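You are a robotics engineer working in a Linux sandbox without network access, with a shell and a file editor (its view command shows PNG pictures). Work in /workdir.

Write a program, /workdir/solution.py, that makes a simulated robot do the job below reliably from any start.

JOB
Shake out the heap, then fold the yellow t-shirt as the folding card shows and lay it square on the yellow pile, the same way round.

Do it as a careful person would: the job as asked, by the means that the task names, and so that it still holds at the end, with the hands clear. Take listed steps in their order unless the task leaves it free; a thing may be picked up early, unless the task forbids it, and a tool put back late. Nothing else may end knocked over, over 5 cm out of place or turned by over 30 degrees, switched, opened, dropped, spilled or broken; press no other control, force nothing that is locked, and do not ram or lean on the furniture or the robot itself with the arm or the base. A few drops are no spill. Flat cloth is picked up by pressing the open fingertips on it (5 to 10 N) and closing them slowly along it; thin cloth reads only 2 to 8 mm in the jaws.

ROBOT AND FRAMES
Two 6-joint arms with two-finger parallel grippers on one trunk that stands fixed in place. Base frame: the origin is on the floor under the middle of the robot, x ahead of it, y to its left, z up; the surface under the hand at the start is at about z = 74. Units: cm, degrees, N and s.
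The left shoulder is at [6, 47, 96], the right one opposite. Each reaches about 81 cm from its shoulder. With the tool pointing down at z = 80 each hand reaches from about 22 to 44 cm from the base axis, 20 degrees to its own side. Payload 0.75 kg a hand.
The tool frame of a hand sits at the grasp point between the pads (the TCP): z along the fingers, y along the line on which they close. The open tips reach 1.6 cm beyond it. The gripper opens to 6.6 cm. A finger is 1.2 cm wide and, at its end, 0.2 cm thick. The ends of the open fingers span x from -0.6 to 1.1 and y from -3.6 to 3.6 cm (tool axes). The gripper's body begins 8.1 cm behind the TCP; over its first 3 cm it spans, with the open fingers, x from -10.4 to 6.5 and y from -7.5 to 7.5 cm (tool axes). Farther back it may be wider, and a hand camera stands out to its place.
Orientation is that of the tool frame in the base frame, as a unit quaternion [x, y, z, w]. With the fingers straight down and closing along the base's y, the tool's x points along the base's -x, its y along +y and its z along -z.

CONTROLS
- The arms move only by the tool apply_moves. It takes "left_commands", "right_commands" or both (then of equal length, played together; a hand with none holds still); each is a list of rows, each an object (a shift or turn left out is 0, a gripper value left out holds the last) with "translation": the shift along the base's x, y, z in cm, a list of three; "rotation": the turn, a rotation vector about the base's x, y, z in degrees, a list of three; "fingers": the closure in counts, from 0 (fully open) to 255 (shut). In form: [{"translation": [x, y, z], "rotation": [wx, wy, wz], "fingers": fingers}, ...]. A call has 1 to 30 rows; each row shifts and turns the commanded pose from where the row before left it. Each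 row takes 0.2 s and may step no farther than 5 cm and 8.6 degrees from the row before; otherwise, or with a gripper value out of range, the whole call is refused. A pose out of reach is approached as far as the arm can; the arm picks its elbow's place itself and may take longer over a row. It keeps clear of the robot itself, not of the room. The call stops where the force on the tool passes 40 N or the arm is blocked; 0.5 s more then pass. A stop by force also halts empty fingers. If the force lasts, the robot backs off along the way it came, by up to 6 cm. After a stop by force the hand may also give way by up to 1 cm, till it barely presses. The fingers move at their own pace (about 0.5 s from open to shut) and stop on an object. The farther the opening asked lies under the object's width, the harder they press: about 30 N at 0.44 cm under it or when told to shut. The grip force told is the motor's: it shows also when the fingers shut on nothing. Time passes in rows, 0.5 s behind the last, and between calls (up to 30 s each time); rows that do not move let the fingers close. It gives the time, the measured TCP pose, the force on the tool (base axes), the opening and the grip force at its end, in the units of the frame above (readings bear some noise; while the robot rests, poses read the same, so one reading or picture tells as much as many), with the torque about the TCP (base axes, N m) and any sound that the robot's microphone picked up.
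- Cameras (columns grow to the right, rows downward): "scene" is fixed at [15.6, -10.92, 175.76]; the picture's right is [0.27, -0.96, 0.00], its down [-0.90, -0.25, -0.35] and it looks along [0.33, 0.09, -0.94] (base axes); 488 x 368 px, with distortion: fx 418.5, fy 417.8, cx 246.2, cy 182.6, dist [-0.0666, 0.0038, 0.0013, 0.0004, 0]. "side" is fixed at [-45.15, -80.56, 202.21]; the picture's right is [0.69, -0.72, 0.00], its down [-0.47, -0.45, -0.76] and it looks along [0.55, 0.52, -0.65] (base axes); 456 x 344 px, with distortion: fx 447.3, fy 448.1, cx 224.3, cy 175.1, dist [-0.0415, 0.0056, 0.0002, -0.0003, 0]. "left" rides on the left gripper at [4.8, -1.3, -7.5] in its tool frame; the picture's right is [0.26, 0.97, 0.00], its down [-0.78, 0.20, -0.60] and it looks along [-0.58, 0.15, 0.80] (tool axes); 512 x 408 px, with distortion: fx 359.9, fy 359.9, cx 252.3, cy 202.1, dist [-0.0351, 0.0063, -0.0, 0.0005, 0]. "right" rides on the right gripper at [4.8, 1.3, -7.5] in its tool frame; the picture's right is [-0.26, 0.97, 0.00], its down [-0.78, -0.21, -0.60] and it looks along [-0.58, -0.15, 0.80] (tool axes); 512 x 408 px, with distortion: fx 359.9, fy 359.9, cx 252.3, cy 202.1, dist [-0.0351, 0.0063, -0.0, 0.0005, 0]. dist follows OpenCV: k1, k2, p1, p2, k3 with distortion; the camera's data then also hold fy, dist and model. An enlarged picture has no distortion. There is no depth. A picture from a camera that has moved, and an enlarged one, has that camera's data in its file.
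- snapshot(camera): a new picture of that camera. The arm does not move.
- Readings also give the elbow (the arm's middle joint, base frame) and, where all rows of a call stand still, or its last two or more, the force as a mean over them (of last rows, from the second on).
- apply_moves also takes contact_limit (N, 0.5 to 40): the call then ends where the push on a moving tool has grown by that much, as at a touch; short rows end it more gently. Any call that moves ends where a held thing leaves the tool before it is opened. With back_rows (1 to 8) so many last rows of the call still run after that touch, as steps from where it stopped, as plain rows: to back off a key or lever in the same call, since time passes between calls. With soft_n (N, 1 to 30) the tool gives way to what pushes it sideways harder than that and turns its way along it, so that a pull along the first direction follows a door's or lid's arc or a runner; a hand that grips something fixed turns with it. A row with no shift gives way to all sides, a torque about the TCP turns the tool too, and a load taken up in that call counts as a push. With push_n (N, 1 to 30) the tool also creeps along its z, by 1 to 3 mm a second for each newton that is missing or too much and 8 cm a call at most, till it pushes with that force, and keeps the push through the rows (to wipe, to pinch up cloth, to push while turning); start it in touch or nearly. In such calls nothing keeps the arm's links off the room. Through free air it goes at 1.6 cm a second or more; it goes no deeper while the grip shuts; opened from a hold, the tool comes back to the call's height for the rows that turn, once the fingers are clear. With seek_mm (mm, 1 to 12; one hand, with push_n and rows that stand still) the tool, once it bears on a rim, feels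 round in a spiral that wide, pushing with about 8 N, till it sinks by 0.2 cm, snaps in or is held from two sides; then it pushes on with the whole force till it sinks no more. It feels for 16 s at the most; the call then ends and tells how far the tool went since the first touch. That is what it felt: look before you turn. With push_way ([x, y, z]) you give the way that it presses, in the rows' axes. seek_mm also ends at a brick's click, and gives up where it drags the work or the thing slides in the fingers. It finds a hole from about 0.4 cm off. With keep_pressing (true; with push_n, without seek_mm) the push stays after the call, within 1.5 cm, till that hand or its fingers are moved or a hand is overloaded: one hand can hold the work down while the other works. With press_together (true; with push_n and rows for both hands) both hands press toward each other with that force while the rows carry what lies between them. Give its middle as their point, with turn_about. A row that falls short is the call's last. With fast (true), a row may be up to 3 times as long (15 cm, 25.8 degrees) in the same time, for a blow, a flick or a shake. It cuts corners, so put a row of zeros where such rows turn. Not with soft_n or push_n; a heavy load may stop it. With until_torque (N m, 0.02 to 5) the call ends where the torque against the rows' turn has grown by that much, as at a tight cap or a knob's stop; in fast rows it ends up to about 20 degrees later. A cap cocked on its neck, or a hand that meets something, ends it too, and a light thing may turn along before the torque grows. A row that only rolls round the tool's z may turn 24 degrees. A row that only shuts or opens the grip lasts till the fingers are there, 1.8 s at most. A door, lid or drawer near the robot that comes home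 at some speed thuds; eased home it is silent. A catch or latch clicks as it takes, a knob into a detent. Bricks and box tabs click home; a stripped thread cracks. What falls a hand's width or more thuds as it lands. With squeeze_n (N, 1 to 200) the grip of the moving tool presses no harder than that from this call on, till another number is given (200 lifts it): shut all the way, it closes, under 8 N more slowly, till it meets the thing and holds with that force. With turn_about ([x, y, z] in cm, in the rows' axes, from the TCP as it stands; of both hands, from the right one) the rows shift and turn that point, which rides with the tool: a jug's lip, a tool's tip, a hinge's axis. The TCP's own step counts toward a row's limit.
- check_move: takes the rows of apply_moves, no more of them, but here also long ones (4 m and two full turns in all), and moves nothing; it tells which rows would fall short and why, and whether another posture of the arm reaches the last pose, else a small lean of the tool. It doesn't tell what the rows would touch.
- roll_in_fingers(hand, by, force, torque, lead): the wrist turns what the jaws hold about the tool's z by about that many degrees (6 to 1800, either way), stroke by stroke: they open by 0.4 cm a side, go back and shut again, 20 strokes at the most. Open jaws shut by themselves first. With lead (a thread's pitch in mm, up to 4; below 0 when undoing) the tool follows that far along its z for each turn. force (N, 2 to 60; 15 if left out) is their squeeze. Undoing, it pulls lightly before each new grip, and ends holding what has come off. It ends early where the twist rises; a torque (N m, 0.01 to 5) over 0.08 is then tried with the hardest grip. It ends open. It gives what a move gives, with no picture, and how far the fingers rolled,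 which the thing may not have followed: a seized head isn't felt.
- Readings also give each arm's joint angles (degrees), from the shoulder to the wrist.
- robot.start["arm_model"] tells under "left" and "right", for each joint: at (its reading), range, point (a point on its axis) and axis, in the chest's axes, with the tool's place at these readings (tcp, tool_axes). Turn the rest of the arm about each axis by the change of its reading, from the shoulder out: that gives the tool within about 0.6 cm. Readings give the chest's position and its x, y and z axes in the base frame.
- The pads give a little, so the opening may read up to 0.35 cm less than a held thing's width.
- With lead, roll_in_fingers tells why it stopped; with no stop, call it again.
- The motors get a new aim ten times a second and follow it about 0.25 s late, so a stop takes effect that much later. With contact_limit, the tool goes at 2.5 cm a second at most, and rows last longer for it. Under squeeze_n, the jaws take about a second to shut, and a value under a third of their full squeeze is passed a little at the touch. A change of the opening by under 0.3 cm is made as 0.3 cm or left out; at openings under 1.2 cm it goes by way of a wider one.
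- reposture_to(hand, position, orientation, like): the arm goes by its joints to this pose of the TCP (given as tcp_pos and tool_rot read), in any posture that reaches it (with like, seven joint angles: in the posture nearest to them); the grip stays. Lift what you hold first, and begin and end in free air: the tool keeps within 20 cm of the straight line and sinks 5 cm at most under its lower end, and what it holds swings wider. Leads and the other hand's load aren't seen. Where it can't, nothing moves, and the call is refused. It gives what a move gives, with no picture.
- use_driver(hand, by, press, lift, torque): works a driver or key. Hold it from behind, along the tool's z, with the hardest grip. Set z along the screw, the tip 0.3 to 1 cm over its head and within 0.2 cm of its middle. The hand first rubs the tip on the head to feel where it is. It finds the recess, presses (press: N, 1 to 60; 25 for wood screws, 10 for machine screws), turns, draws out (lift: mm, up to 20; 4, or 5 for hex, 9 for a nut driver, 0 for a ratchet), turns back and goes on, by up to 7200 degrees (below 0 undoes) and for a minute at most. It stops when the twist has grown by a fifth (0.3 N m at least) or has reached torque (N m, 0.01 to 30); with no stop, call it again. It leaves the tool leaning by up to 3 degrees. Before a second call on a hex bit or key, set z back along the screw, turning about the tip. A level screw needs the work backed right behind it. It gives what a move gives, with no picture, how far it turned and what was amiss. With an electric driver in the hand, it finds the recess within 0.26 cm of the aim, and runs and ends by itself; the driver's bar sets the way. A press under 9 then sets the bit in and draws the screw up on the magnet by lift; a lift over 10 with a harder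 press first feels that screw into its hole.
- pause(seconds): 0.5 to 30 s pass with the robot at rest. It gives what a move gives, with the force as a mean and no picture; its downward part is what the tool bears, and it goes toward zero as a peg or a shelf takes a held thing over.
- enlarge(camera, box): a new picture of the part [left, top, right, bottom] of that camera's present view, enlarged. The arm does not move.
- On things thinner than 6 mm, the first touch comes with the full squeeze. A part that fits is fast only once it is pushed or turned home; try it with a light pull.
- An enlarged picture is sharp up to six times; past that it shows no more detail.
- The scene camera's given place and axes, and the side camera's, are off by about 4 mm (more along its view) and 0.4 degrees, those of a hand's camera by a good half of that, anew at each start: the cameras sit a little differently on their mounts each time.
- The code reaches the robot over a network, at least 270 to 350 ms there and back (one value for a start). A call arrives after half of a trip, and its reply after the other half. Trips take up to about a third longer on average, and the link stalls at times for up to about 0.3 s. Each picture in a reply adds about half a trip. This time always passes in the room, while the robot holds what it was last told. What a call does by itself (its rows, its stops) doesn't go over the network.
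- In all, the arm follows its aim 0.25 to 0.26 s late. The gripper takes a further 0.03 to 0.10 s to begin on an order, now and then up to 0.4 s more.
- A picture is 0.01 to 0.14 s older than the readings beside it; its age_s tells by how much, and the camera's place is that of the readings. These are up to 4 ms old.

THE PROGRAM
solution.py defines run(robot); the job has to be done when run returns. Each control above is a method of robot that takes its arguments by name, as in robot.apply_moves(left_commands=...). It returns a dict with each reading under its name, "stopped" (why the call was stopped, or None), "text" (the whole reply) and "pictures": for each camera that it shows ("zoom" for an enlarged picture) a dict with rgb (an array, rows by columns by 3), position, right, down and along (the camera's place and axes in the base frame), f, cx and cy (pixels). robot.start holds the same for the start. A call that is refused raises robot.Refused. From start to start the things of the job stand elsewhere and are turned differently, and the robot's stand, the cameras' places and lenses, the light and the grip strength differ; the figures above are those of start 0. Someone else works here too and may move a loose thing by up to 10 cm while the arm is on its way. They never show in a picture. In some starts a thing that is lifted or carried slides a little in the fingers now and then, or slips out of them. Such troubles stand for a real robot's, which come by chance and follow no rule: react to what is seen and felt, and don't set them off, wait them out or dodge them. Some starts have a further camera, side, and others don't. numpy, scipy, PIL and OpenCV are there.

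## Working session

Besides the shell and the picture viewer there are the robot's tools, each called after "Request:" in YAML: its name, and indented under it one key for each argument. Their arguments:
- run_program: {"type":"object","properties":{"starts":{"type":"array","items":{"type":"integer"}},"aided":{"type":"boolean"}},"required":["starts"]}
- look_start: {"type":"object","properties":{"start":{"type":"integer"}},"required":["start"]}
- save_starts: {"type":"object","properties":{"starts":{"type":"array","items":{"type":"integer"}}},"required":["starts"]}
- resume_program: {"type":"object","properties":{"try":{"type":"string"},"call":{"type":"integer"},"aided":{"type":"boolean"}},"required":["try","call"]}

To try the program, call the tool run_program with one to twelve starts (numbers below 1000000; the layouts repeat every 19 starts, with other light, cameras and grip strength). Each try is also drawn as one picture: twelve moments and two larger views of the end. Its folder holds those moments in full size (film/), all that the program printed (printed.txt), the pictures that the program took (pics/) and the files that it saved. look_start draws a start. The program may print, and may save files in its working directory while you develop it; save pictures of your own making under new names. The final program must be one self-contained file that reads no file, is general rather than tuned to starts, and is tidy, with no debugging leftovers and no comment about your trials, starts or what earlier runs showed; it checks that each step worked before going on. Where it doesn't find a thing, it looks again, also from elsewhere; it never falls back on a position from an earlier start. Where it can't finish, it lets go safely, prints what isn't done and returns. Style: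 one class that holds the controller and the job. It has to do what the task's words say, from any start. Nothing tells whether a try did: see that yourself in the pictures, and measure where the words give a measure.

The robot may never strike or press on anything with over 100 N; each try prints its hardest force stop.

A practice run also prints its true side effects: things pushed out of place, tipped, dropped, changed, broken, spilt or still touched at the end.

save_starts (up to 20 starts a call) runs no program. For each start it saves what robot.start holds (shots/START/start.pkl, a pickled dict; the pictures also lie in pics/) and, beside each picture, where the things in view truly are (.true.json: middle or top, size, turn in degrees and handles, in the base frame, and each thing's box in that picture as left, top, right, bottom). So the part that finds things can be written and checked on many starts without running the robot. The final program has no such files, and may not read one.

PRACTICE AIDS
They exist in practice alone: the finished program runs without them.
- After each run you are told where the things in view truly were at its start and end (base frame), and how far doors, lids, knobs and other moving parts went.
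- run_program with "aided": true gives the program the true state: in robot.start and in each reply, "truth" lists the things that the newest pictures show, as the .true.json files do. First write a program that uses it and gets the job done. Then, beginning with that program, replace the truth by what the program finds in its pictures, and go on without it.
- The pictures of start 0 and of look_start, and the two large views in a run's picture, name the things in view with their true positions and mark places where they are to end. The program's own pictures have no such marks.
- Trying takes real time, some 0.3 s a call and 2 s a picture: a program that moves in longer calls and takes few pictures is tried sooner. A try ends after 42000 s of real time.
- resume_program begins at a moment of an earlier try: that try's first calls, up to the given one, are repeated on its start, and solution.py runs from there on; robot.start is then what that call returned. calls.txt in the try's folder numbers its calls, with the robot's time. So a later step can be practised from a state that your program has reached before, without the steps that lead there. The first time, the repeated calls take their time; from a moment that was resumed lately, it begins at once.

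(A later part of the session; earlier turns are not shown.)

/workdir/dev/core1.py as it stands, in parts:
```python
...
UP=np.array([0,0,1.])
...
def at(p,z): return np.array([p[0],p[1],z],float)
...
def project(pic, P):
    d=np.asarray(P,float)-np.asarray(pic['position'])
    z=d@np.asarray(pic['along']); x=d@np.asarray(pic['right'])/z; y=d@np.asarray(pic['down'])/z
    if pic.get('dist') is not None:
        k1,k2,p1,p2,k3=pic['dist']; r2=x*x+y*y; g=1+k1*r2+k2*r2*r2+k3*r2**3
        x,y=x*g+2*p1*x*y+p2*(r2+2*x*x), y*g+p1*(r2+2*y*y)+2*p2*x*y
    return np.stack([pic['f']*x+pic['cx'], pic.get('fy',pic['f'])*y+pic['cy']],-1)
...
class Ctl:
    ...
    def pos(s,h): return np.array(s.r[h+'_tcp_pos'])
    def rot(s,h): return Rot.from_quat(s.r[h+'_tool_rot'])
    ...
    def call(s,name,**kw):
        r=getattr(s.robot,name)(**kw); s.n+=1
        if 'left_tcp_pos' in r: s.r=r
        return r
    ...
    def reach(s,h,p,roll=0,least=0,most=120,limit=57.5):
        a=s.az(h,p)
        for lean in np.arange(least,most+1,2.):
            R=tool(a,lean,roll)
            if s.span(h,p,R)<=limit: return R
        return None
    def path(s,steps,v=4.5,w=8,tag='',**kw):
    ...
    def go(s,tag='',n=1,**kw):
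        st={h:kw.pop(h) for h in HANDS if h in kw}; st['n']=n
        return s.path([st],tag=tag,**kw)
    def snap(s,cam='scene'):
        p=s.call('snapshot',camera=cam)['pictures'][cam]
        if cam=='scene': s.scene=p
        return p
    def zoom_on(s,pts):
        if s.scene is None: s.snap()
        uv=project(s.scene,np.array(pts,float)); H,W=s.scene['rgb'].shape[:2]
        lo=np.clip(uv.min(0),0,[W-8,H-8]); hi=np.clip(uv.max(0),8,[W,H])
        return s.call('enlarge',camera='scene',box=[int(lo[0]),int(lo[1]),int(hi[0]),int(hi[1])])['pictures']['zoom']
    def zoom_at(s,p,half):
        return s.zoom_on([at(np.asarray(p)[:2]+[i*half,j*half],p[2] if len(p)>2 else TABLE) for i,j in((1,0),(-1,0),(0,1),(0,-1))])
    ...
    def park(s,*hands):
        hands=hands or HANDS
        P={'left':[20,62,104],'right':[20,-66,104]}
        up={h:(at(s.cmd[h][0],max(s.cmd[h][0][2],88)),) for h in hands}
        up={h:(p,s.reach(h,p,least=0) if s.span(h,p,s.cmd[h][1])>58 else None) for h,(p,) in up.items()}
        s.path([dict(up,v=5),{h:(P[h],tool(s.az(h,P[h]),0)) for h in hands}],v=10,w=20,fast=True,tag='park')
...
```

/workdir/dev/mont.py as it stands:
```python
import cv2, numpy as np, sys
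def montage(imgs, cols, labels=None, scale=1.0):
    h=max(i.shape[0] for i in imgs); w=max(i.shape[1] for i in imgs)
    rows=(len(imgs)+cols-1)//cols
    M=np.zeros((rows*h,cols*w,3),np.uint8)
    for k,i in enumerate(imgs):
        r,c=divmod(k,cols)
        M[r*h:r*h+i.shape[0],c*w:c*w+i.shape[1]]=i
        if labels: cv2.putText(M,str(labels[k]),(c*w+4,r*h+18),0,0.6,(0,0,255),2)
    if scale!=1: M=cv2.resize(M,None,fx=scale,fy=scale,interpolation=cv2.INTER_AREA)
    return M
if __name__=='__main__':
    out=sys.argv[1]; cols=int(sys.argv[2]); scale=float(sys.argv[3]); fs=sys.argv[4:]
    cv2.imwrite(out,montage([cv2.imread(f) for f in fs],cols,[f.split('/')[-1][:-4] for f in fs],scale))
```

Request:
run_program:
  starts: [0,3,6,9,11,27]
  aided: true

```text
start 0: the program ran to its end; ended at 115 s after 42 calls; force stops 0; side effects: none; picture: runs/006_start0/film.png
truly, at the start (base frame, cm): yellow t-shirt middle [40.8, -9.1, 77.5], its own corners (two of the hem, then the upper outer ends) [[42.4, -15.5, 74.1], [38.4, -9.7, 74.1], [43.3, 1.2, 74.1], [45.0, -7.3, 74.1]], the middle of its top edge [43.2, -7.9, 81.6], 17% lying open; folded yellow t-shirt middle [40.5, 24.6, 77.1], turned -85.0 degrees; folded yellow t-shirt middle [41.7, 25.4, 75.0], turned -88.0 degrees; malachite box middle [33.5, -52.6, 75.7], turned -96.0 degrees; azurite box middle [42.7, -52.6, 75.7], turned -83.0 degrees; folding card middle [73.0, 14.4, 88.5], turned -95.0 degrees
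truly, at the end (base frame, cm): yellow t-shirt middle [37.7, -32.5, 76.3], its own corners (two of the hem, then the upper outer ends) [[44.2, -22.6, 74.2], [45.5, -39.5, 75.8], [41.8, -43.6, 74.1], [35.0, -14.4, 74.1]], the middle of its top edge [41.0, -32.3, 74.2], 26% lying open; amethyst box middle [33.5, -62.8, 75.7], turned -85.0 degrees; malachite box middle [33.5, -52.6, 75.7], turned -96.0 degrees; brown carton left bottom flap middle [35.0, -78.5, 74.8], turned to 0.0 degrees (shut 90.0, open 0.0); pyrite box middle [42.7, -62.8, 75.7], turned -93.0 degrees; brown carton front bottom flap middle [34.6, -82.0, 74.2], turned to 0.0 degrees (shut 90.0, open 0.0); azurite box middle [42.7, -52.6, 75.7], turned -83.0 degrees; brown carton left wall middle [43.0, -78.5, 74.8], turned to 2.0 degrees (shut 90.0, open 0.0); brown carton middle [43.0, -82.0, 74.2], turned -90.0 degrees; brown carton left top flap middle [51.0, -78.5, 74.8], turned to 0.0 degrees (shut 90.0, open 0.0)
truly, parts that move: brown carton left wall turns from 90 (shut) to 0 (open) degrees: 2 at the start, 2 to 2 on the way, 2 at the end; brown carton left top flap turns from 90 (shut) to 0 (open) degrees: 0 at the start, 0 to 0 on the way, 0 at the end; brown carton front top flap turns from 90 (shut) to 0 (open) degrees: 0 at the start, 0 to 0 on the way, 0 at the end; brown carton left bottom flap turns from 90 (shut) to 0 (open) degrees: 0 at the start, 0 to 0 on the way, 0 at the end; brown carton front bottom flap turns from 90 (shut) to 0 (open) degrees: 0 at the start, 0 to 0 on the way, 0 at the end
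solution.py:163: RuntimeWarning: invalid value encountered in arccos
  lean=np.degrees(np.arccos(-R.apply(UP)[2])); a=c.az(h,p)

start 3: the program ran to its end; ended at 124 s after 42 calls; force stops 0; side effects: none; picture: runs/006_start3/film.png
truly, at the start (base frame, cm): yellow t-shirt middle [44.9, -8.4, 77.5], its own corners (two of the hem, then the upper outer ends) [[47.4, -14.4, 74.1], [42.6, -9.3, 74.1], [45.9, 2.2, 74.1], [48.7, -5.9, 74.1]], the middle of its top edge [47.1, -6.7, 81.6], 17% lying open; folded yellow t-shirt middle [40.7, 22.7, 77.1], turned -85.0 degrees; folded yellow t-shirt middle [41.9, 23.5, 75.0], turned -87.0 degrees
truly, at the end (base frame, cm): yellow t-shirt middle [40.8, -30.9, 75.9], its own corners (two of the hem, then the upper outer ends) [[47.6, -10.6, 74.2], [42.6, -20.3, 77.9], [41.5, -43.3, 76.0], [45.8, -17.6, 74.1]], the middle of its top edge [43.0, -31.6, 77.8], 27% lying open; amethyst box middle [33.5, -62.8, 75.7], turned -85.0 degrees; malachite box middle [33.5, -52.6, 75.7], turned -96.0 degrees; brown carton left bottom flap middle [35.0, -78.5, 74.8], turned to 0.0 degrees (shut 90.0, open 0.0); pyrite box middle [42.7, -62.8, 75.7], turned -93.0 degrees; brown carton front bottom flap middle [34.6, -82.0, 74.2], turned to 0.0 degrees (shut 90.0, open 0.0); azurite box middle [42.7, -52.6, 75.7], turned -83.0 degrees; brown carton left wall middle [43.0, -78.5, 74.8], turned to 2.0 degrees (shut 90.0, open 0.0); brown carton middle [43.0, -82.0, 74.2], turned -90.0 degrees; brown carton left top flap middle [51.0, -78.5, 74.8], turned to 0.0 degrees (shut 90.0, open 0.0); brown carton back bottom flap middle [34.6, -96.0, 75.1], turned to 0.0 degrees (shut 90.0, open 0.0)
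truly, parts that move: brown carton left top flap turns from 90 (shut) to 0 (open) degrees: 0 at the start, 0 to 0 on the way, 0 at the end; brown carton left bottom flap turns from 90 (shut) to 0 (open) degrees: 0 at the start, 0 to 0 on the way, 0 at the end; brown carton front bottom flap turns from 90 (shut) to 0 (open) degrees: 0 at the start, 0 to 0 on the way, 0 at the end; brown carton left wall turns from 90 (shut) to 0 (open) degrees: 2 at the start, 2 to 2 on the way, 2 at the end; brown carton back bottom flap turns from 90 (shut) to 0 (open) degrees: 0 at the start, 0 to 0 on the way, 0 at the end

start 6: the program ran to its end; ended at 115 s after 42 calls; force stops 0; side effects: none; picture: runs/006_start6/film.png
truly, at the start (base frame, cm): yellow t-shirt middle [47.6, -6.5, 77.5], its own corners (two of the hem, then the upper outer ends) [[52.2, -11.0, 74.1], [45.9, -8.2, 74.1], [44.4, 3.7, 74.1], [50.2, -2.7, 74.1]], the middle of its top edge [49.0, -4.1, 81.6], 17% lying open; folded yellow t-shirt middle [43.3, 25.6, 77.1], turned -87.0 degrees; folded yellow t-shirt middle [44.3, 26.1, 75.0], turned -90.0 degrees
truly, at the end (base frame, cm): yellow t-shirt middle [41.4, -26.0, 75.8], its own corners (two of the hem, then the upper outer ends) [[42.4, -40.2, 77.1], [36.6, -22.2, 76.1], [45.5, -3.2, 75.2], [49.7, -25.5, 74.1]], the middle of its top edge [43.6, -14.8, 75.2], 28% lying open; amethyst box middle [33.5, -62.8, 75.7], turned -85.0 degrees; malachite box middle [33.5, -52.6, 75.7], turned -96.0 degrees; brown carton left bottom flap middle [35.0, -78.5, 74.8], turned to 0.0 degrees (shut 90.0, open 0.0); pyrite box middle [42.7, -62.8, 75.7], turned -93.0 degrees; brown carton front bottom flap middle [34.6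, -82.0, 74.2], turned to 0.0 degrees (shut 90.0, open 0.0); azurite box middle [42.7, -52.6, 75.7], turned -83.0 degrees; brown carton left wall middle [43.0, -78.5, 74.8], turned to 2.0 degrees (shut 90.0, open 0.0); brown carton back bottom flap middle [34.6, -96.0, 75.1], turned to 0.0 degrees (shut 90.0, open 0.0); brown carton left top flap middle [51.0, -78.5, 74.8], turned to 0.0 degrees (shut 90.0, open 0.0)
truly, parts that move: brown carton left bottom flap turns from 90 (shut) to 0 (open) degrees: 0 at the start, 0 to 0 on the way, 0 at the end; brown carton front bottom flap turns from 90 (shut) to 0 (open) degrees: 0 at the start, 0 to 0 on the way, 0 at the end; brown carton left wall turns from 90 (shut) to 0 (open) degrees: 2 at the start, 2 to 2 on the way, 2 at the end; brown carton back bottom flap turns from 90 (shut) to 0 (open) degrees: 0 at the start, 0 to 0 on the way, 0 at the end; brown carton left top flap turns from 90 (shut) to 0 (open) degrees: 0 at the start, 0 to 0 on the way, 0 at the end
solution.py:163: RuntimeWarning: invalid value encountered in arccos
  lean=np.degrees(np.arccos(-R.apply(UP)[2])); a=c.az(h,p)

start 9: the program ran to its end; ended at 107 s after 39 calls; force stops 0; side effects: none; picture: runs/006_start9/film.png
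truly, at the start (base frame, cm): yellow t-shirt middle [48.5, -10.9, 77.5], its own corners (two of the hem, then the upper outer ends) [[50.7, -17.1, 74.1], [46.2, -11.8, 74.1], [50.0, -0.4, 74.1], [52.5, -8.7, 74.1]], the middle of its top edge [50.7, -9.4, 81.6], 17% lying open; folded yellow t-shirt middle [50.2, 18.7, 77.1], turned -83.0 degrees; folded yellow t-shirt middle [51.4, 19.7, 75.0], turned -86.0 degrees; malachite box middle [38.5, -57.6, 75.7], turned -96.0 degrees; azurite box middle [47.7, -57.6, 75.7], turned -83.0 degrees
truly, at the end (base frame, cm): yellow t-shirt middle [36.9, -15.4, 74.9], its own corners (two of the hem, then the upper outer ends) [[33.4, -46.8, 74.2], [56.5, -25.3, 74.2], [38.8, 6.9, 74.4], [33.3, -9.6, 76.1]], the middle of its top edge [43.2, 0.6, 75.3], 49% lying open; amethyst box middle [38.5, -67.8, 75.7], turned -85.0 degrees; malachite box middle [38.5, -57.6, 75.7], turned -96.0 degrees; pyrite box middle [47.7, -67.8, 75.7], turned -93.0 degrees; azurite box middle [47.7, -57.6, 75.7], turned -83.0 degrees; brown carton left bottom flap middle [40.0, -83.5, 74.8], turned to 0.0 degrees (shut 90.0, open 0.0); brown carton front bottom flap middle [39.6, -87.0, 74.2], turned to 0.0 degrees (shut 90.0, open 0.0); brown carton left wall middle [48.0, -83.5, 74.8], turned to 2.0 degrees (shut 90.0, open 0.0)
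truly, parts that move: brown carton left bottom flap turns from 90 (shut) to 0 (open) degrees: 0 at the start, 0 to 0 on the way, 0 at the end; brown carton front bottom flap turns from 90 (shut) to 0 (open) degrees: 0 at the start, 0 to 0 on the way, 0 at the end; brown carton left wall turns from 90 (shut) to 0 (open) degrees: 2 at the start, 2 to 2 on the way, 2 at the end; brown carton left top flap turns from 90 (shut) to 0 (open) degrees: 0 at the start, 0 to 0 on the way, 0 at the end; brown carton front top flap turns from 90 (shut) to 0 (open) degrees: 0 at the start, 0 to 0 on the way, 0 at the end

start 11: the program ran to its end; ended at 86 s after 29 calls; force stops 0; side effects: none; picture: runs/006_start11/film.png
truly, at the start (base frame, cm): yellow t-shirt middle [46.3, -10.3, 77.5], its own corners (two of the hem, then the upper outer ends) [[48.3, -16.5, 74.1], [44.0, -11.0, 74.1], [48.2, 0.2, 74.1], [50.4, -8.1, 74.1]], the middle of its top edge [48.6, -8.8, 81.6], 17% lying open; folded yellow t-shirt middle [44.8, 21.5, 77.1], turned -81.0 degrees; folded yellow t-shirt middle [46.0, 22.7, 75.0], turned -84.0 degrees; malachite box middle [33.5, -62.6, 75.7], turned -96.0 degrees; folding card middle [76.3, 7.4, 88.5], turned -70.0 degrees; azurite box middle [42.7, -62.6, 75.7], turned -83.0 degrees
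truly, at the end (base frame, cm): yellow t-shirt middle [42.1, -22.9, 74.6], its own corners (two of the hem, then the upper outer ends) [[27.3, -49.6, 74.2], [44.4, -28.3, 74.1], [31.0, 5.0, 75.1], [62.6, -35.6, 74.4]], the middle of its top edge [55.5, -9.3, 74.2], 67% lying open; malachite box middle [33.5, -62.6, 75.7], turned -96.0 degrees; amethyst box middle [33.5, -72.8, 75.7], turned -85.0 degrees; azurite box middle [42.7, -62.6, 75.7], turned -83.0 degrees; pyrite box middle [42.7, -72.8, 75.7], turned -93.0 degrees; brown carton left bottom flap middle [35.0, -88.5, 74.8], turned to 0.0 degrees (shut 90.0, open 0.0); brown carton front bottom flap middle [34.6, -92.0, 74.2], turned to 0.0 degrees (shut 90.0, open 0.0); brown carton left wall middle [43.0, -88.5, 74.8], turned to 2.0 degrees (shut 90.0, open 0.0)
truly, parts that move: brown carton left bottom flap turns from 90 (shut) to 0 (open) degrees: 0 at the start, 0 to 0 on the way, 0 at the end; brown carton front bottom flap turns from 90 (shut) to 0 (open) degrees: 0 at the start, 0 to 0 on the way, 0 at the end; brown carton left wall turns from 90 (shut) to 0 (open) degrees: 2 at the start, 2 to 2 on the way, 2 at the end; brown carton left top flap turns from 90 (shut) to 0 (open) degrees: 0 at the start, 0 to 0 on the way, 0 at the end; brown carton front top flap turns from 90 (shut) to 0 (open) degrees: 0 at the start, 0 to 0 on the way, 0 at the end
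solution.py:163: RuntimeWarning: invalid value encountered in arccos
  lean=np.degrees(np.arccos(-R.apply(UP)[2])); a=c.az(h,p)

start 27: the program ran to its end; ended at 116 s after 42 calls; force stops 0; side effects: none; picture: runs/006_start27/film.png
truly, at the start (base frame, cm): yellow t-shirt middle [35.3, -5.7, 77.5], its own corners (two of the hem, then the upper outer ends) [[36.0, -12.1, 74.1], [32.9, -5.9, 74.1], [39.3, 4.2, 74.1], [39.7, -4.4, 74.1]], the middle of its top edge [37.8, -4.8, 81.6], 17% lying open; folded yellow t-shirt middle [44.0, 32.8, 77.1], turned -76.0 degrees; folded yellow t-shirt middle [45.1, 34.1, 75.0], turned -79.0 degrees
truly, at the end (base frame, cm): yellow t-shirt middle [41.2, -26.1, 76.2], its own corners (two of the hem, then the upper outer ends) [[40.9, -46.1, 79.6], [42.1, -36.3, 74.2], [42.3, -14.6, 74.1], [46.3, -17.4, 78.4]], the middle of its top edge [44.1, -13.0, 74.2], 33% lying open; amethyst box middle [28.5, -57.8, 75.7], turned -85.0 degrees; brown carton left bottom flap middle [30.0, -73.5, 74.8], turned to 0.0 degrees (shut 90.0, open 0.0); brown carton front bottom flap middle [29.6, -77.0, 74.2], turned to 0.0 degrees (shut 90.0, open 0.0); pyrite box middle [37.7, -57.8, 75.7], turned -93.0 degrees; malachite box middle [28.5, -47.6, 75.7], turned -96.0 degrees; brown carton left wall middle [38.0, -73.5, 74.8], turned to 2.0 degrees (shut 90.0, open 0.0); brown carton middle [38.0, -77.0, 74.2], turned -90.0 degrees; azurite box middle [37.7, -47.6, 75.7], turned -83.0 degrees; brown carton back bottom flap middle [29.6, -91.0, 75.1], turned to 0.0 degrees (shut 90.0, open 0.0); brown carton left top flap middle [46.0, -73.5, 74.8], turned to 0.0 degrees (shut 90.0, open 0.0);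 brown carton front top flap middle [46.4, -77.0, 74.2], turned to 0.0 degrees (shut 90.0, open 0.0); brown carton back wall middle [38.0, -91.0, 75.1], turned to 178.0 degrees (shut 90.0, open 0.0)
truly, parts that move: brown carton left bottom flap turns from 90 (shut) to 0 (open) degrees: 0 at the start, 0 to 0 on the way, 0 at the end; brown carton front bottom flap turns from 90 (shut) to 0 (open) degrees: 0 at the start, 0 to 0 on the way, 0 at the end; brown carton left wall turns from 90 (shut) to 0 (open) degrees: 2 at the start, 2 to 2 on the way, 2 at the end; brown carton back bottom flap turns from 90 (shut) to 0 (open) degrees: 0 at the start, 0 to 0 on the way, 0 at the end; brown carton left top flap turns from 90 (shut) to 0 (open) degrees: 0 at the start, 0 to 0 on the way, 0 at the end; brown carton front top flap turns from 90 (shut) to 0 (open) degrees: 0 at the start, 0 to 0 on the way, 0 at the end; brown carton back wall turns from 90 (shut) to 0 (open) degrees: 178 at the start, 178 to 178 on the way, 178 at the end
```

```bash
cd /workdir; ls runs; cut -c1-190 runs/005_start0/log.txt; ls runs/005_start*/v*png
```

```text
002_start0
003_start0
004_start0
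004_start11
004_start15
004_start3
004_start6
004_start9
006_start0
006_start11
006_start27
006_start3
006_start6
006_start9cut: runs/005_start0/log.txt: No such file or directory
ls: cannot access 'runs/005_start*/v*png': No such file or directory
```

```bash
cd /workdir; cut -c1-170 runs/006_start11/log.txt | head -75; python3 - <<'EOF'
import sys,glob,cv2
sys.path.insert(0,'dev')
from mont import montage
ims=[];L=[]
for s in (0,3,6,9,11,27):
    fs=sorted(glob.glob(f'runs/006_start{s}/v*png'))
    for k in range(6):
        if k<len(fs): ims.append(cv2.imread(fs[k])[80:350,180:580]); L.append(f'{s} '+fs[k].split('/')[-1][:-4])
        else: ims.append(ims[-1]*0); L.append('')
cv2.imwrite('tmp/a.png',montage(ims,6,L,.8))
EOF
```

```text
[1] park wall 2 t 2.4  
     l [19.57, 61.51, 104.5] err [-0.43 -0.49  0.5 ] [-1. -1.  0.] F [-0.6, -1.1, -0.8] w 6.6 0.1 q [-48 -30   0 121   1  90  -1]
     r [19.86, -65.46, 103.98] err [-0.14  0.54 -0.02] [ 0. -0. -0.] F [-1.4, 1.3, -1.1] w 6.6 0.1 q [-53 -24   0 118   0  87   0]
     T [[48.3, -16.5, 74.1], [44.0, -11.0, 74.1], [48.2, 0.2, 74.1], [50.4, -8.1, 74.1]] neck [48.6, -8.8, 81.6] open 0.17 top 84.3
thr 0.5017373 ymin -58.6
!! beyond reach over right [45.8 -0.7 91.6] 59.5
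[3] over wall 5 t 5.7  
     r [45.78, -0.87, 90.98] err [ 0.   -0.15 -0.6 ] [-0.  1. -0.] F [-3.7, -4.8, -0.8] w 4.01 0.0 q [49 54  0 33  0 84  0]
     T [[48.3, -16.5, 74.1], [44.0, -11.0, 74.1], [48.2, 0.2, 74.1], [50.4, -8.1, 74.1]] neck [48.6, -8.8, 81.6] open 0.17 top 84.3
[4] down wall 8 t 7.3  
     r [45.69, -0.91, 77.18] err [-0.09 -0.19 -0.2 ] [ 0.  0. -0.] F [-0.1, 0.3, 0.4] w 4.01 0.0 q [49 59  0 49  0 62  0]
     T [[48.3, -16.5, 74.1], [44.0, -11.0, 74.1], [48.2, 0.2, 74.1], [50.4, -8.1, 74.1]] neck [48.6, -8.8, 81.6] open 0.17 top 84.2
[5] pinch wall 244 t 16.1  
     r [45.79, -0.42, 76.04] err [ 0.    0.3  -1.34] [ 1. -0. -0.] F [-0.5, -0.3, 6.7] w 0.82 4.8 q [49 61  0 48  0 60  0]
     T [[48.3, -16.5, 74.1], [44.0, -11.0, 74.1], [47.3, 1.5, 74.3], [50.4, -8.1, 74.1]] neck [48.8, -8.2, 80.6] open 0.17 top 84.1
[6] lift wall 326 t 19.1  
     r [41.61, -12.24, 145.62] err [ 0.61  0.76 -0.38] [-1.  1.  1.] F [-2.6, -1.4, -3.2] w 0.78 3.6 q [44  1  0 51  2 35 -1]
     T [[40.9, -11.1, 96.5], [48.0, -10.1, 114.2], [42.1, -9.1, 147.5], [42.9, -15.5, 97.9]] neck [48.7, -9.6, 121.5] open 0.09 top 148.3
[7] shake wall 383 t 22.2  
     r [41.43, -12.33, 145.77] err [ 0.43  0.67 -0.23] [-0.  1.  1.] F [-1.5, -1.6, -3.6] w 0.75 3.3 q [44  0  0 51  1 35  0]
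     T [[41.6, -11.5, 96.5], [47.8, -8.8, 114.4], [41.7, -9.1, 147.9], [44.6, -14.5, 98.0]] neck [48.0, -8.2, 121.7] open 0.09 top 148.5
[8] lay wall 462 t 26.6  
     r [39.77, -52.73, 93.5] err [-0.23  0.87  0.5 ] [2. 1. 0.] F [-0.7, -0.1, 0.1] w 0.75 3.3 q [-28  -4   0 128  44  52 -94]
     T [[38.2, -14.2, 74.2], [44.6, -30.2, 75.4], [41.1, -50.0, 91.4], [39.3, -19.8, 74.1]] neck [43.8, -43.0, 74.2] open 0.26 top 93.3
length 43.383635163503754
[10] drop wall 545 t 29.3  
     r [39.84, -52.3, 80.65] err [-0.16  0.3   0.65] [ 1. -0. -0.] F [0.4, 0.1, 0.8] w 6.56 0.1 q [-14  12   0 132  22  25 -53]
     T [[38.2, -14.3, 74.2], [44.6, -30.2, 75.4], [42.4, -51.9, 77.4], [39.3, -19.8, 74.1]] neck [43.9, -42.9, 74.2] open 0.29 top 79.4
[11] park wall 552 t 31.3  
     r [20.09, -65.3, 103.85] err [ 0.09  0.7  -0.15] [ 1. -0.  1.] F [-0.2, -1.1, -1.3] w 6.56 0.1 q [-53 -24   0 118   1  87   0]
     T [[38.2, -14.3, 74.2], [44.6, -30.2, 75.4], [42.4, -51.9, 77.4], [39.3, -19.8, 74.1]] neck [43.9, -42.9, 74.2] open 0.29 top 79.4
[13] over wall 555 t 33.8  
     r [38.55, -16.41, 91.63] err [-0.35 -0.68  0.03] [ 0.  1. -0.] F [-2.3, -0.7, -1.1] w 4.05 0.0 q [43 22  0 88  0 71  0]
     T [[38.2, -14.3, 74.2], [44.6, -30.2, 75.4], [42.4, -51.9, 77.4], [39.3, -19.8, 74.1]] neck [43.9, -42.9, 74.2] open 0.29 top 79.4
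[14] down wall 556 t 35.5  
     r [39.08, -15.8, 78.05] err [ 0.18 -0.07  0.65] [ 1. -0. -0.] F [0.0, -0.1, 0.6] w 4.05 0.0 q [43 35  0 94  0 50  0]
     T [[38.2, -14.3, 74.2], [44.6, -30.2, 75.4], [42.4, -51.9, 77.4], [39.3, -19.8, 74.1]] neck [43.9, -42.9, 74.2] open 0.29 top 79.4
[15] pinch wall 838 t 48.9  
     r [39.06, -15.79, 75.9] err [ 0.15 -0.06 -1.5 ] [ 1. -0. -0.] F [0.4, -1.6, 7.4] w 0.37 6.7 q [43 38  0 95  0 47  0]
     T [[39.0, -14.9, 74.2], [44.5, -30.1, 75.4], [42.4, -51.9, 77.3], [39.3, -19.8, 74.1]] neck [43.9, -42.9, 74.2] open 0.29 top 79.3
[16] lift wall 907 t 51.8  
     r [41.34, -12.62, 145.57] err [ 0.34  0.38 -0.43] [-1.  1.  0.] F [-1.9, -2.4, -3.9] w 0.37 6.1 q [44  0  0 52  1 35 -1]
     T [[41.7, -10.7, 146.3], [39.3, -15.3, 116.3], [50.1, -4.9, 92.4], [50.8, -20.7, 109.8]] neck [38.7, -5.2, 97.1] open 0.12 top 147.2
[17] shake wall 962 t 54.9  
     r [41.57, -12.36, 145.2] err [ 0.57  0.64 -0.8 ] [-0.  1.  0.] F [-2.3, -1.6, -3.6] w 0.37 6.3 q [44  0  0 53  0 34  0]
     T [[41.9, -10.4, 145.9], [39.2, -17.0, 116.2], [49.2, -9.0, 91.6], [49.2, -15.4, 107.3]] neck [41.7, -6.9, 96.4] open 0.09 top 146.9
[18] lay wall 1058 t 59.3  
     r [39.4, -52.78, 93.09] err [-0.6   0.82  0.09] [ 2.  1. -0.] F [-1.5, 0.6, -0.1] w 0.37 6.2 q [-29  -4   0 129  44  52 -96]
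     T [[39.2, -52.0, 91.0], [39.3, -35.0, 74.2], [49.0, -5.4, 76.1], [46.3, -26.9, 74.1]] neck [33.7, -14.5, 75.0] open 0.32 top 92.7
length 52.311036120497555
[20] over wall 1113 t 62.4  
     l [48.56, -5.73, 91.06] err [ 0.07  0.41 -0.27] [-0.  1. -0.] F [-3.3, 4.0, 0.3] w 4.01 0.0 q [51 51  0 44  2 52 -1]
     T [[39.2, -52.2, 90.8], [39.3, -35.0, 74.2], [49.1, -5.4, 76.0], [46.3, -26.9, 74.1]] neck [33.8, -14.5, 75.0] open 0.32 top 92.5
[21] down wall 1139 t 64.0  
     l [48.67, -5.92, 77.47] err [0.18 0.22 0.34] [-0.  1. -0.] F [0.6, -0.1, 0.2] w 4.01 0.0 q [51 61  0 51  2 35 -2]
     T [[39.2, -52.2, 90.9], [39.3, -35.0, 74.2], [49.1, -5.4, 76.0], [46.3, -26.9, 74.1]] neck [33.8, -14.5, 75.0] open 0.32 top 92.5
[22] pinch wall 1347 t 72.4  
     l [48.4, -6.6, 75.13] err [-0.09 -0.46 -2.  ] [-1.  1. -0.] F [-3.8, 3.3, 7.2] w 0.31 6.2 q [51 64  0 50  3 32 -2]
     T [[39.3, -52.3, 90.9], [39.3, -35.0, 74.2], [49.8, -6.1, 75.5], [46.3, -26.9, 74.1]] neck [33.8, -14.4, 75.1] open 0.32 top 92.6
[23] raise wall 1401 t 74.8  
     l [46.25, 4.11, 120.12] err [ 0.25 -1.5  -1.88] [ 1.  2. -1.] F [0.3, -1.2, -1.1] w 0.27 5.3 q [46 14  0 63  2 46 -1]
     r [45.84, -49.2, 120.86] err [-0.16  0.51 -1.14] [0. 2. 1.] F [0.7, 0.2, -1.5] w 0.37 6.5 q [ -3 -24   0 103   0  42   0]
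     T [[47.2, -48.8, 120.7], [43.7, -29.4, 97.3], [46.9, 4.5, 120.9], [48.2, -33.8, 85.4]] neck [48.9, -8.1, 96.3] open 0.17 top 121.8
[24] shake wall 1445 t 77.4  
     l [45.84, 4.75, 121.31] err [-0.16 -0.86 -0.69] [ 0.  1. -1.] F [-1.3, 2.1, -2.9] w 0.27 5.7 q [46 12  0 64  2 45 -1]
     r [45.97, -49.0, 121.61] err [-0.03  0.71 -0.39] [1. 1. 0.] F [-1.6, 0.9, -2.3] w 0.37 6.9 q [ -2 -24   0 102  -2  42   2]
     T [[47.3, -48.6, 121.5], [43.2, -28.8, 98.5], [46.5, 5.1, 122.1], [47.2, -33.1, 86.4]] neck [48.4, -7.5, 97.4] open 0.17 top 122.6
[27] lay2 wall 1555 t 82.7  
     l [30.84, 5.02, 78.29] err [-0.16 -0.59  0.29] [-1.  1.  0.] F [-0.7, -0.3, 0.4] w 6.6 0.1 q [59 40  0 84  2 56 -1]
     r [31.02, -49.33, 78.68] err [0.02 0.38 0.68] [ 0. -1.  0.] F [-0.1, -0.1, 1.1] w 6.6 0.1 q [ -6   8   0 142   1  29  -1]
     T [[27.3, -49.6, 74.2], [44.4, -28.3, 74.1], [31.0, 5.0, 75.1], [62.6, -35.6, 74.4]] neck [55.5, -9.3, 74.2] open 0.67 top 76.9
[28] park wall 1561 t 85.2  
     l [19.88, 61.34, 104.04] err [-0.12 -0.66  0.04] [-1. -1. -0.] F [-0.4, -0.9, -1.1] w 6.6 0.1 q [-47 -30   0 122   1  88   0]
     r [19.78, -65.39, 104.21] err [-0.22  0.61  0.21] [ 0. -0.  0.] F [-0.5, 1.5, -1.0] w 6.6 0.2 q [-54 -24   0 117   0  87   0]
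     T [[27.3, -49.6, 74.2], [44.4, -28.3, 74.1], [31.0, 5.0, 75.1], [62.6, -35.6, 74.4]] neck [55.5, -9.3, 74.2] open 0.67 top 76.9
```

View /workdir/tmp/a.png

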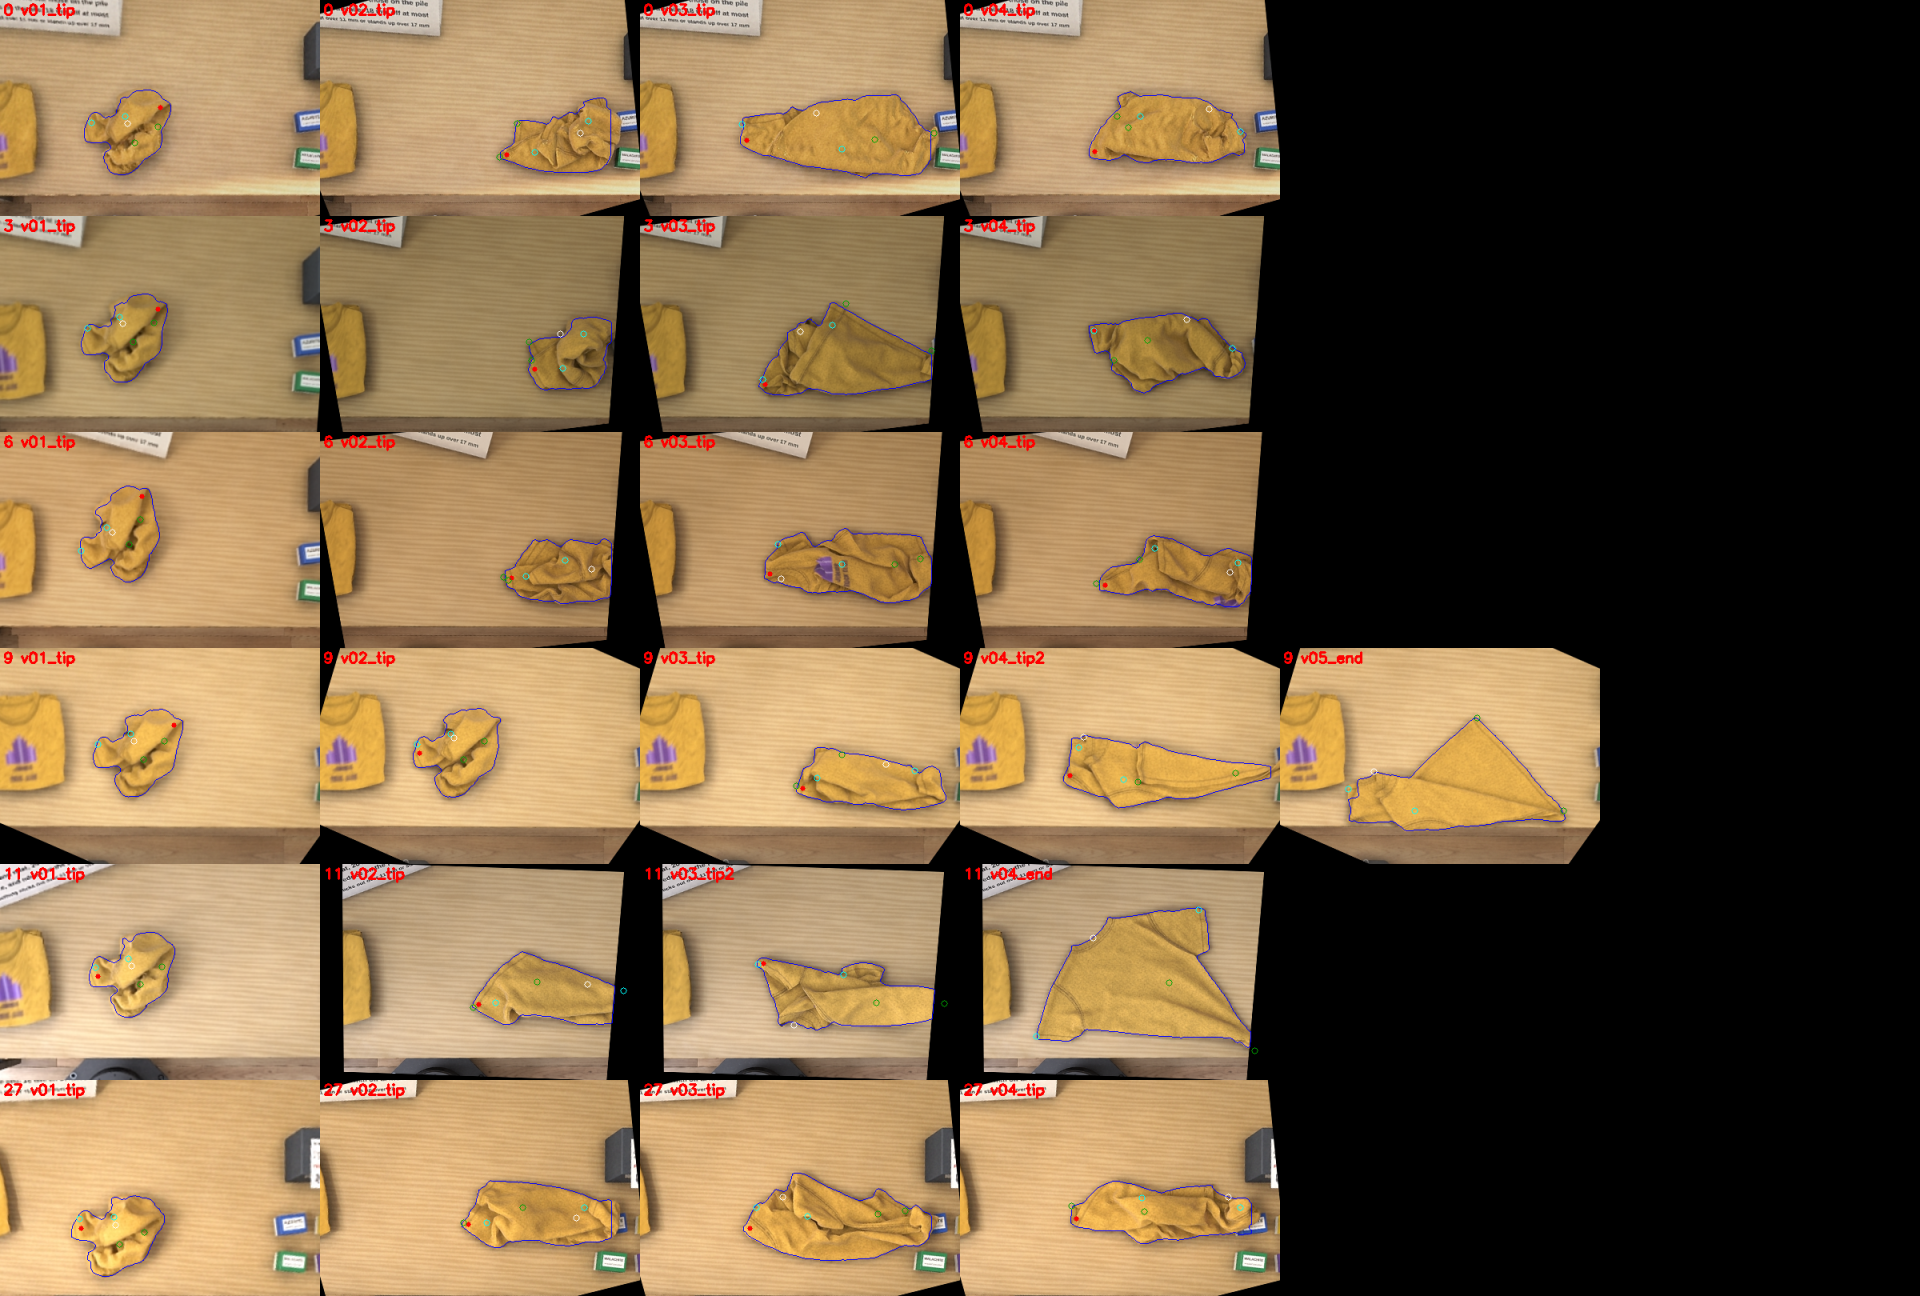

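```bash
cd /workdir; cat > dev/e4.py <<'EOF'
def run(robot):
    c=Ctl(robot)
    T={t['name']:t for t in robot.start['truth'][::-1]}
    heap=np.array(T['yellow t-shirt']['centre'][:2]); pile=np.array(T['folded yellow t-shirt']['centre'][:2])
    c.park(); c.snap()
    out=[]
    P={'right':[(33,-24,0),(33,-24,35),(48,-26,0),(48,-26,35),(60,-22,0),(60,-22,35),(67,-22,0),(58,-8,35),(60,0,35)],'left':[(32,20,0),(32,20,35),(47,20,35),(59,18,0),(59,18,35),(62,8,0),(58,-4,0),(30,-18,0)]}
    for h in ('right','left'):
        for x,y,least in P[h]:
            p=np.array([x,y])
            if np.linalg.norm(p-heap)<15 or np.linalg.norm(p-pile)<18: continue
            R=c.reach(h,at(p,75.5),least=least,most=48,limit=58)
            if R is None: continue
            z=R.apply(UP); tip=at(p,74)
            a=tip+UP*12-1.6*z
            c.go('over',**{h:(a,c.reach(h,a,least=np.degrees(np.arccos(min(1,-z[2]))),limit=58),255)})
            c.go('down',v=4,**{h:(tip+UP*1.5-1.6*z,R)})
            row=[]
            for d in (0.5,0,-.4,-.8,-1.2):
                c.path([{h:(tip+UP*d-1.6*z,)},{h:(),'n':2}],tag='press')
                row.append((d,round(c.pos(h)[2]+1.6*z[2]-74,2),c.r[h+'_contact_force'][2]))
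                if d==-.4:
                    t=c.pos(h)+1.6*c.rot(h).apply(UP)
                    pics={'scene':c.zoom_at(t,7)}
                    sd=robot.start['pictures']['side']; u,v=project(sd,t)
                    if 20<u<436 and 20<v<324: pics['side']=c.call('enlarge',camera='side',box=[int(u-20),int(v-15),int(u+20),int(v+15)])['pictures']['zoom']
                    pics['hand']=c.snap(h)
                    out.append(dict(h=h,p=p,lean=np.degrees(np.arccos(min(1,-z[2]))),tip=t,pics=pics,pos=c.pos(h),quat=c.r[h+'_tool_rot']))
            print(h[0],p,round(out[-1]['lean']),' '.join(f'{a}:{b}/{f}' for a,b,f in row),file=open('press.txt','a'))
            c.go('up',**{h:(a,c.reach(h,a,least=out[-1]['lean'],limit=58))})
        c.park(h)
    out.append(dict(zoom=c.zoom_on([[22,50,74],[22,-48,74],[75,50,74],[75,-48,74]])))
    pickle.dump(out,open('out.pkl','wb'))
EOF
cat dev/core1.py dev/e4.py > solution.py; python3 dev/mock.py 5; grep -E "!!" tmp/mock/log.txt | head -40
```

```text
(no output)
```

Request:
run_program:
  starts: [5,26,45]
  aided: true

```text
start 5: the program ran to its end; ended at 224 s after 181 calls; force stops 3, the hardest at 50 N; side effects: none; picture: runs/007_start5/film.png
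truly, at the start (base frame, cm): yellow t-shirt middle [41.0, 1.0, 77.5], its own corners (two of the hem, then the upper outer ends) [[45.1, -4.0, 74.1], [39.1, -0.5, 74.1], [38.9, 11.5, 74.1], [44.0, 4.5, 74.1]], the middle of its top edge [42.6, 3.2, 81.6], 17% lying open; folded yellow t-shirt middle [46.2, 42.4, 77.1], turned -90.0 degrees; folded yellow t-shirt middle [47.1, 42.8, 75.0], turned -92.0 degrees; folding card middle [79.0, 29.4, 88.5], turned -98.0 degrees; malachite box middle [33.5, -42.6, 75.7], turned -96.0 degrees; azurite box middle [42.7, -42.6, 75.7], turned -83.0 degrees
truly, at the end (base frame, cm): yellow t-shirt middle [41.0, 1.0, 77.5], its own corners (two of the hem, then the upper outer ends) [[45.1, -4.0, 74.1], [39.1, -0.5, 74.1], [38.9, 11.5, 74.1], [44.0, 4.5, 74.1]], the middle of its top edge [42.6, 3.2, 81.6], 17% lying open; brown carton left bottom flap middle [35.0, -68.5, 74.8], turned to 0.0 degrees (shut 90.0, open 0.0); brown carton front bottom flap middle [34.6, -72.0, 74.2], turned to 0.0 degrees (shut 90.0, open 0.0); amethyst box middle [33.5, -52.8, 75.7], turned -85.0 degrees; brown carton left wall middle [43.0, -68.5, 74.8], turned to 2.0 degrees (shut 90.0, open 0.0); brown carton middle [43.0, -72.0, 74.2], turned -90.0 degrees; brown carton back bottom flap middle [34.6, -86.0, 75.1], turned to 0.0 degrees (shut 90.0, open 0.0); pyrite box middle [42.7, -52.8, 75.7], turned -93.0 degrees; malachite box middle [33.5, -42.6, 75.7], turned -96.0 degrees; brown carton back wall middle [43.0, -86.0, 75.1], turned to 178.0 degrees (shut 90.0, open 0.0); folded yellow t-shirt middle [46.2, 42.4, 77.1], turned -90.0 degrees; brown carton left top flap middle [51.0, -68.5, 74.8], turned to 0.0 degrees (shut 90.0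, open 0.0); azurite box middle [42.7, -42.6, 75.7], turned -83.0 degrees; brown carton front top flap middle [51.4, -72.0, 74.2], turned to 0.0 degrees (shut 90.0, open 0.0); folded yellow t-shirt middle [47.1, 42.8, 75.0], turned -92.0 degrees
truly, parts that move: brown carton left bottom flap turns from 90 (shut) to 0 (open) degrees: 0 at the start, 0 to 0 on the way, 0 at the end; brown carton front bottom flap turns from 90 (shut) to 0 (open) degrees: 0 at the start, 0 to 0 on the way, 0 at the end; brown carton left wall turns from 90 (shut) to 0 (open) degrees: 2 at the start, 2 to 2 on the way, 2 at the end; brown carton back bottom flap turns from 90 (shut) to 0 (open) degrees: 0 at the start, 0 to 0 on the way, 0 at the end; brown carton back wall turns from 90 (shut) to 0 (open) degrees: 178 at the start, 178 to 178 on the way, 178 at the end; brown carton left top flap turns from 90 (shut) to 0 (open) degrees: 0 at the start, 0 to 0 on the way, 0 at the end; brown carton front top flap turns from 90 (shut) to 0 (open) degrees: 0 at the start, 0 to 0 on the way, 0 at the end

start 26: the program ran to its end; ended at 208 s after 161 calls; force stops 0; side effects: none; picture: runs/007_start26/film.png
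truly, at the start (base frame, cm): yellow t-shirt middle [44.1, 7.4, 77.5], its own corners (two of the hem, then the upper outer ends) [[46.2, 1.2, 74.1], [41.8, 6.6, 74.1], [45.7, 17.9, 74.1], [48.1, 9.6, 74.1]], the middle of its top edge [46.4, 8.8, 81.6], 17% lying open; folded yellow t-shirt middle [52.7, 39.7, 77.1], turned -100.0 degrees; folded yellow t-shirt middle [53.7, 39.2, 75.0], turned -102.0 degrees; malachite box middle [38.5, -37.6, 75.7], turned -96.0 degrees; azurite box middle [47.7, -37.6, 75.7], turned -83.0 degrees
truly, at the end (base frame, cm): yellow t-shirt middle [44.1, 7.4, 77.5], its own corners (two of the hem, then the upper outer ends) [[46.2, 1.2, 74.1], [41.8, 6.6, 74.1], [45.7, 17.9, 74.1], [48.1, 9.6, 74.1]], the middle of its top edge [46.4, 8.8, 81.6], 17% lying open; brown carton left bottom flap middle [40.0, -63.5, 74.8], turned to 0.0 degrees (shut 90.0, open 0.0); brown carton front bottom flap middle [39.6, -67.0, 74.2], turned to 0.0 degrees (shut 90.0, open 0.0)
truly, parts that move: brown carton left bottom flap turns from 90 (shut) to 0 (open) degrees: 0 at the start, 0 to 0 on the way, 0 at the end; brown carton left wall turns from 90 (shut) to 0 (open) degrees: 2 at the start, 2 to 2 on the way, 2 at the end; brown carton back wall turns from 90 (shut) to 0 (open) degrees: 178 at the start, 178 to 178 on the way, 178 at the end; brown carton left top flap turns from 90 (shut) to 0 (open) degrees: 0 at the start, 0 to 0 on the way, 0 at the end; brown carton front top flap turns from 90 (shut) to 0 (open) degrees: 0 at the start, 0 to 0 on the way, 0 at the end; brown carton front bottom flap turns from 90 (shut) to 0 (open) degrees: 0 at the start, 0 to 0 on the way, 0 at the end

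start 45: the program ran to its end; ended at 214 s after 170 calls; force stops 5, the hardest at 51 N; side effects: none; picture: runs/007_start45/film.png
truly, at the start (base frame, cm): yellow t-shirt middle [44.1, 7.4, 77.5], its own corners (two of the hem, then the upper outer ends) [[46.2, 1.2, 74.1], [41.8, 6.6, 74.1], [45.7, 17.9, 74.1], [48.1, 9.6, 74.1]], the middle of its top edge [46.4, 8.8, 81.6], 17% lying open; folded yellow t-shirt middle [52.7, 39.7, 77.1], turned -100.0 degrees; folded yellow t-shirt middle [53.7, 39.2, 75.0], turned -102.0 degrees; malachite box middle [38.5, -37.6, 75.7], turned -96.0 degrees; azurite box middle [47.7, -37.6, 75.7], turned -83.0 degrees
truly, at the end (base frame, cm): yellow t-shirt middle [44.1, 7.3, 77.5], its own corners (two of the hem, then the upper outer ends) [[46.2, 1.2, 74.1], [41.8, 6.6, 74.1], [45.7, 17.9, 74.1], [48.1, 9.6, 74.1]], the middle of its top edge [46.4, 8.8, 81.6], 17% lying open; brown carton left bottom flap middle [40.0, -63.5, 74.8], turned to 0.0 degrees (shut 90.0, open 0.0); brown carton front bottom flap middle [39.6, -67.0, 74.2], turned to 0.0 degrees (shut 90.0, open 0.0); brown carton back bottom flap middle [39.6, -81.0, 75.1], turned to 0.0 degrees (shut 90.0, open 0.0); amethyst box middle [38.5, -47.8, 75.7], turned -85.0 degrees; brown carton left wall middle [48.0, -63.5, 74.8], turned to 2.0 degrees (shut 90.0, open 0.0); brown carton back wall middle [48.0, -81.0, 75.1], turned to 178.0 degrees (shut 90.0, open 0.0); pyrite box middle [47.7, -47.8, 75.7], turned -93.0 degrees; malachite box middle [38.5, -37.6, 75.7], turned -96.0 degrees
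truly, parts that move: brown carton left bottom flap turns from 90 (shut) to 0 (open) degrees: 0 at the start, 0 to 0 on the way, 0 at the end; brown carton front bottom flap turns from 90 (shut) to 0 (open) degrees: 0 at the start, 0 to 0 on the way, 0 at the end; brown carton back bottom flap turns from 90 (shut) to 0 (open) degrees: 0 at the start, 0 to 0 on the way, 0 at the end; brown carton left wall turns from 90 (shut) to 0 (open) degrees: 2 at the start, 2 to 2 on the way, 2 at the end; brown carton back wall turns from 90 (shut) to 0 (open) degrees: 178 at the start, 178 to 178 on the way, 178 at the end; brown carton left top flap turns from 90 (shut) to 0 (open) degrees: 0 at the start, 0 to 0 on the way, 0 at the end
```

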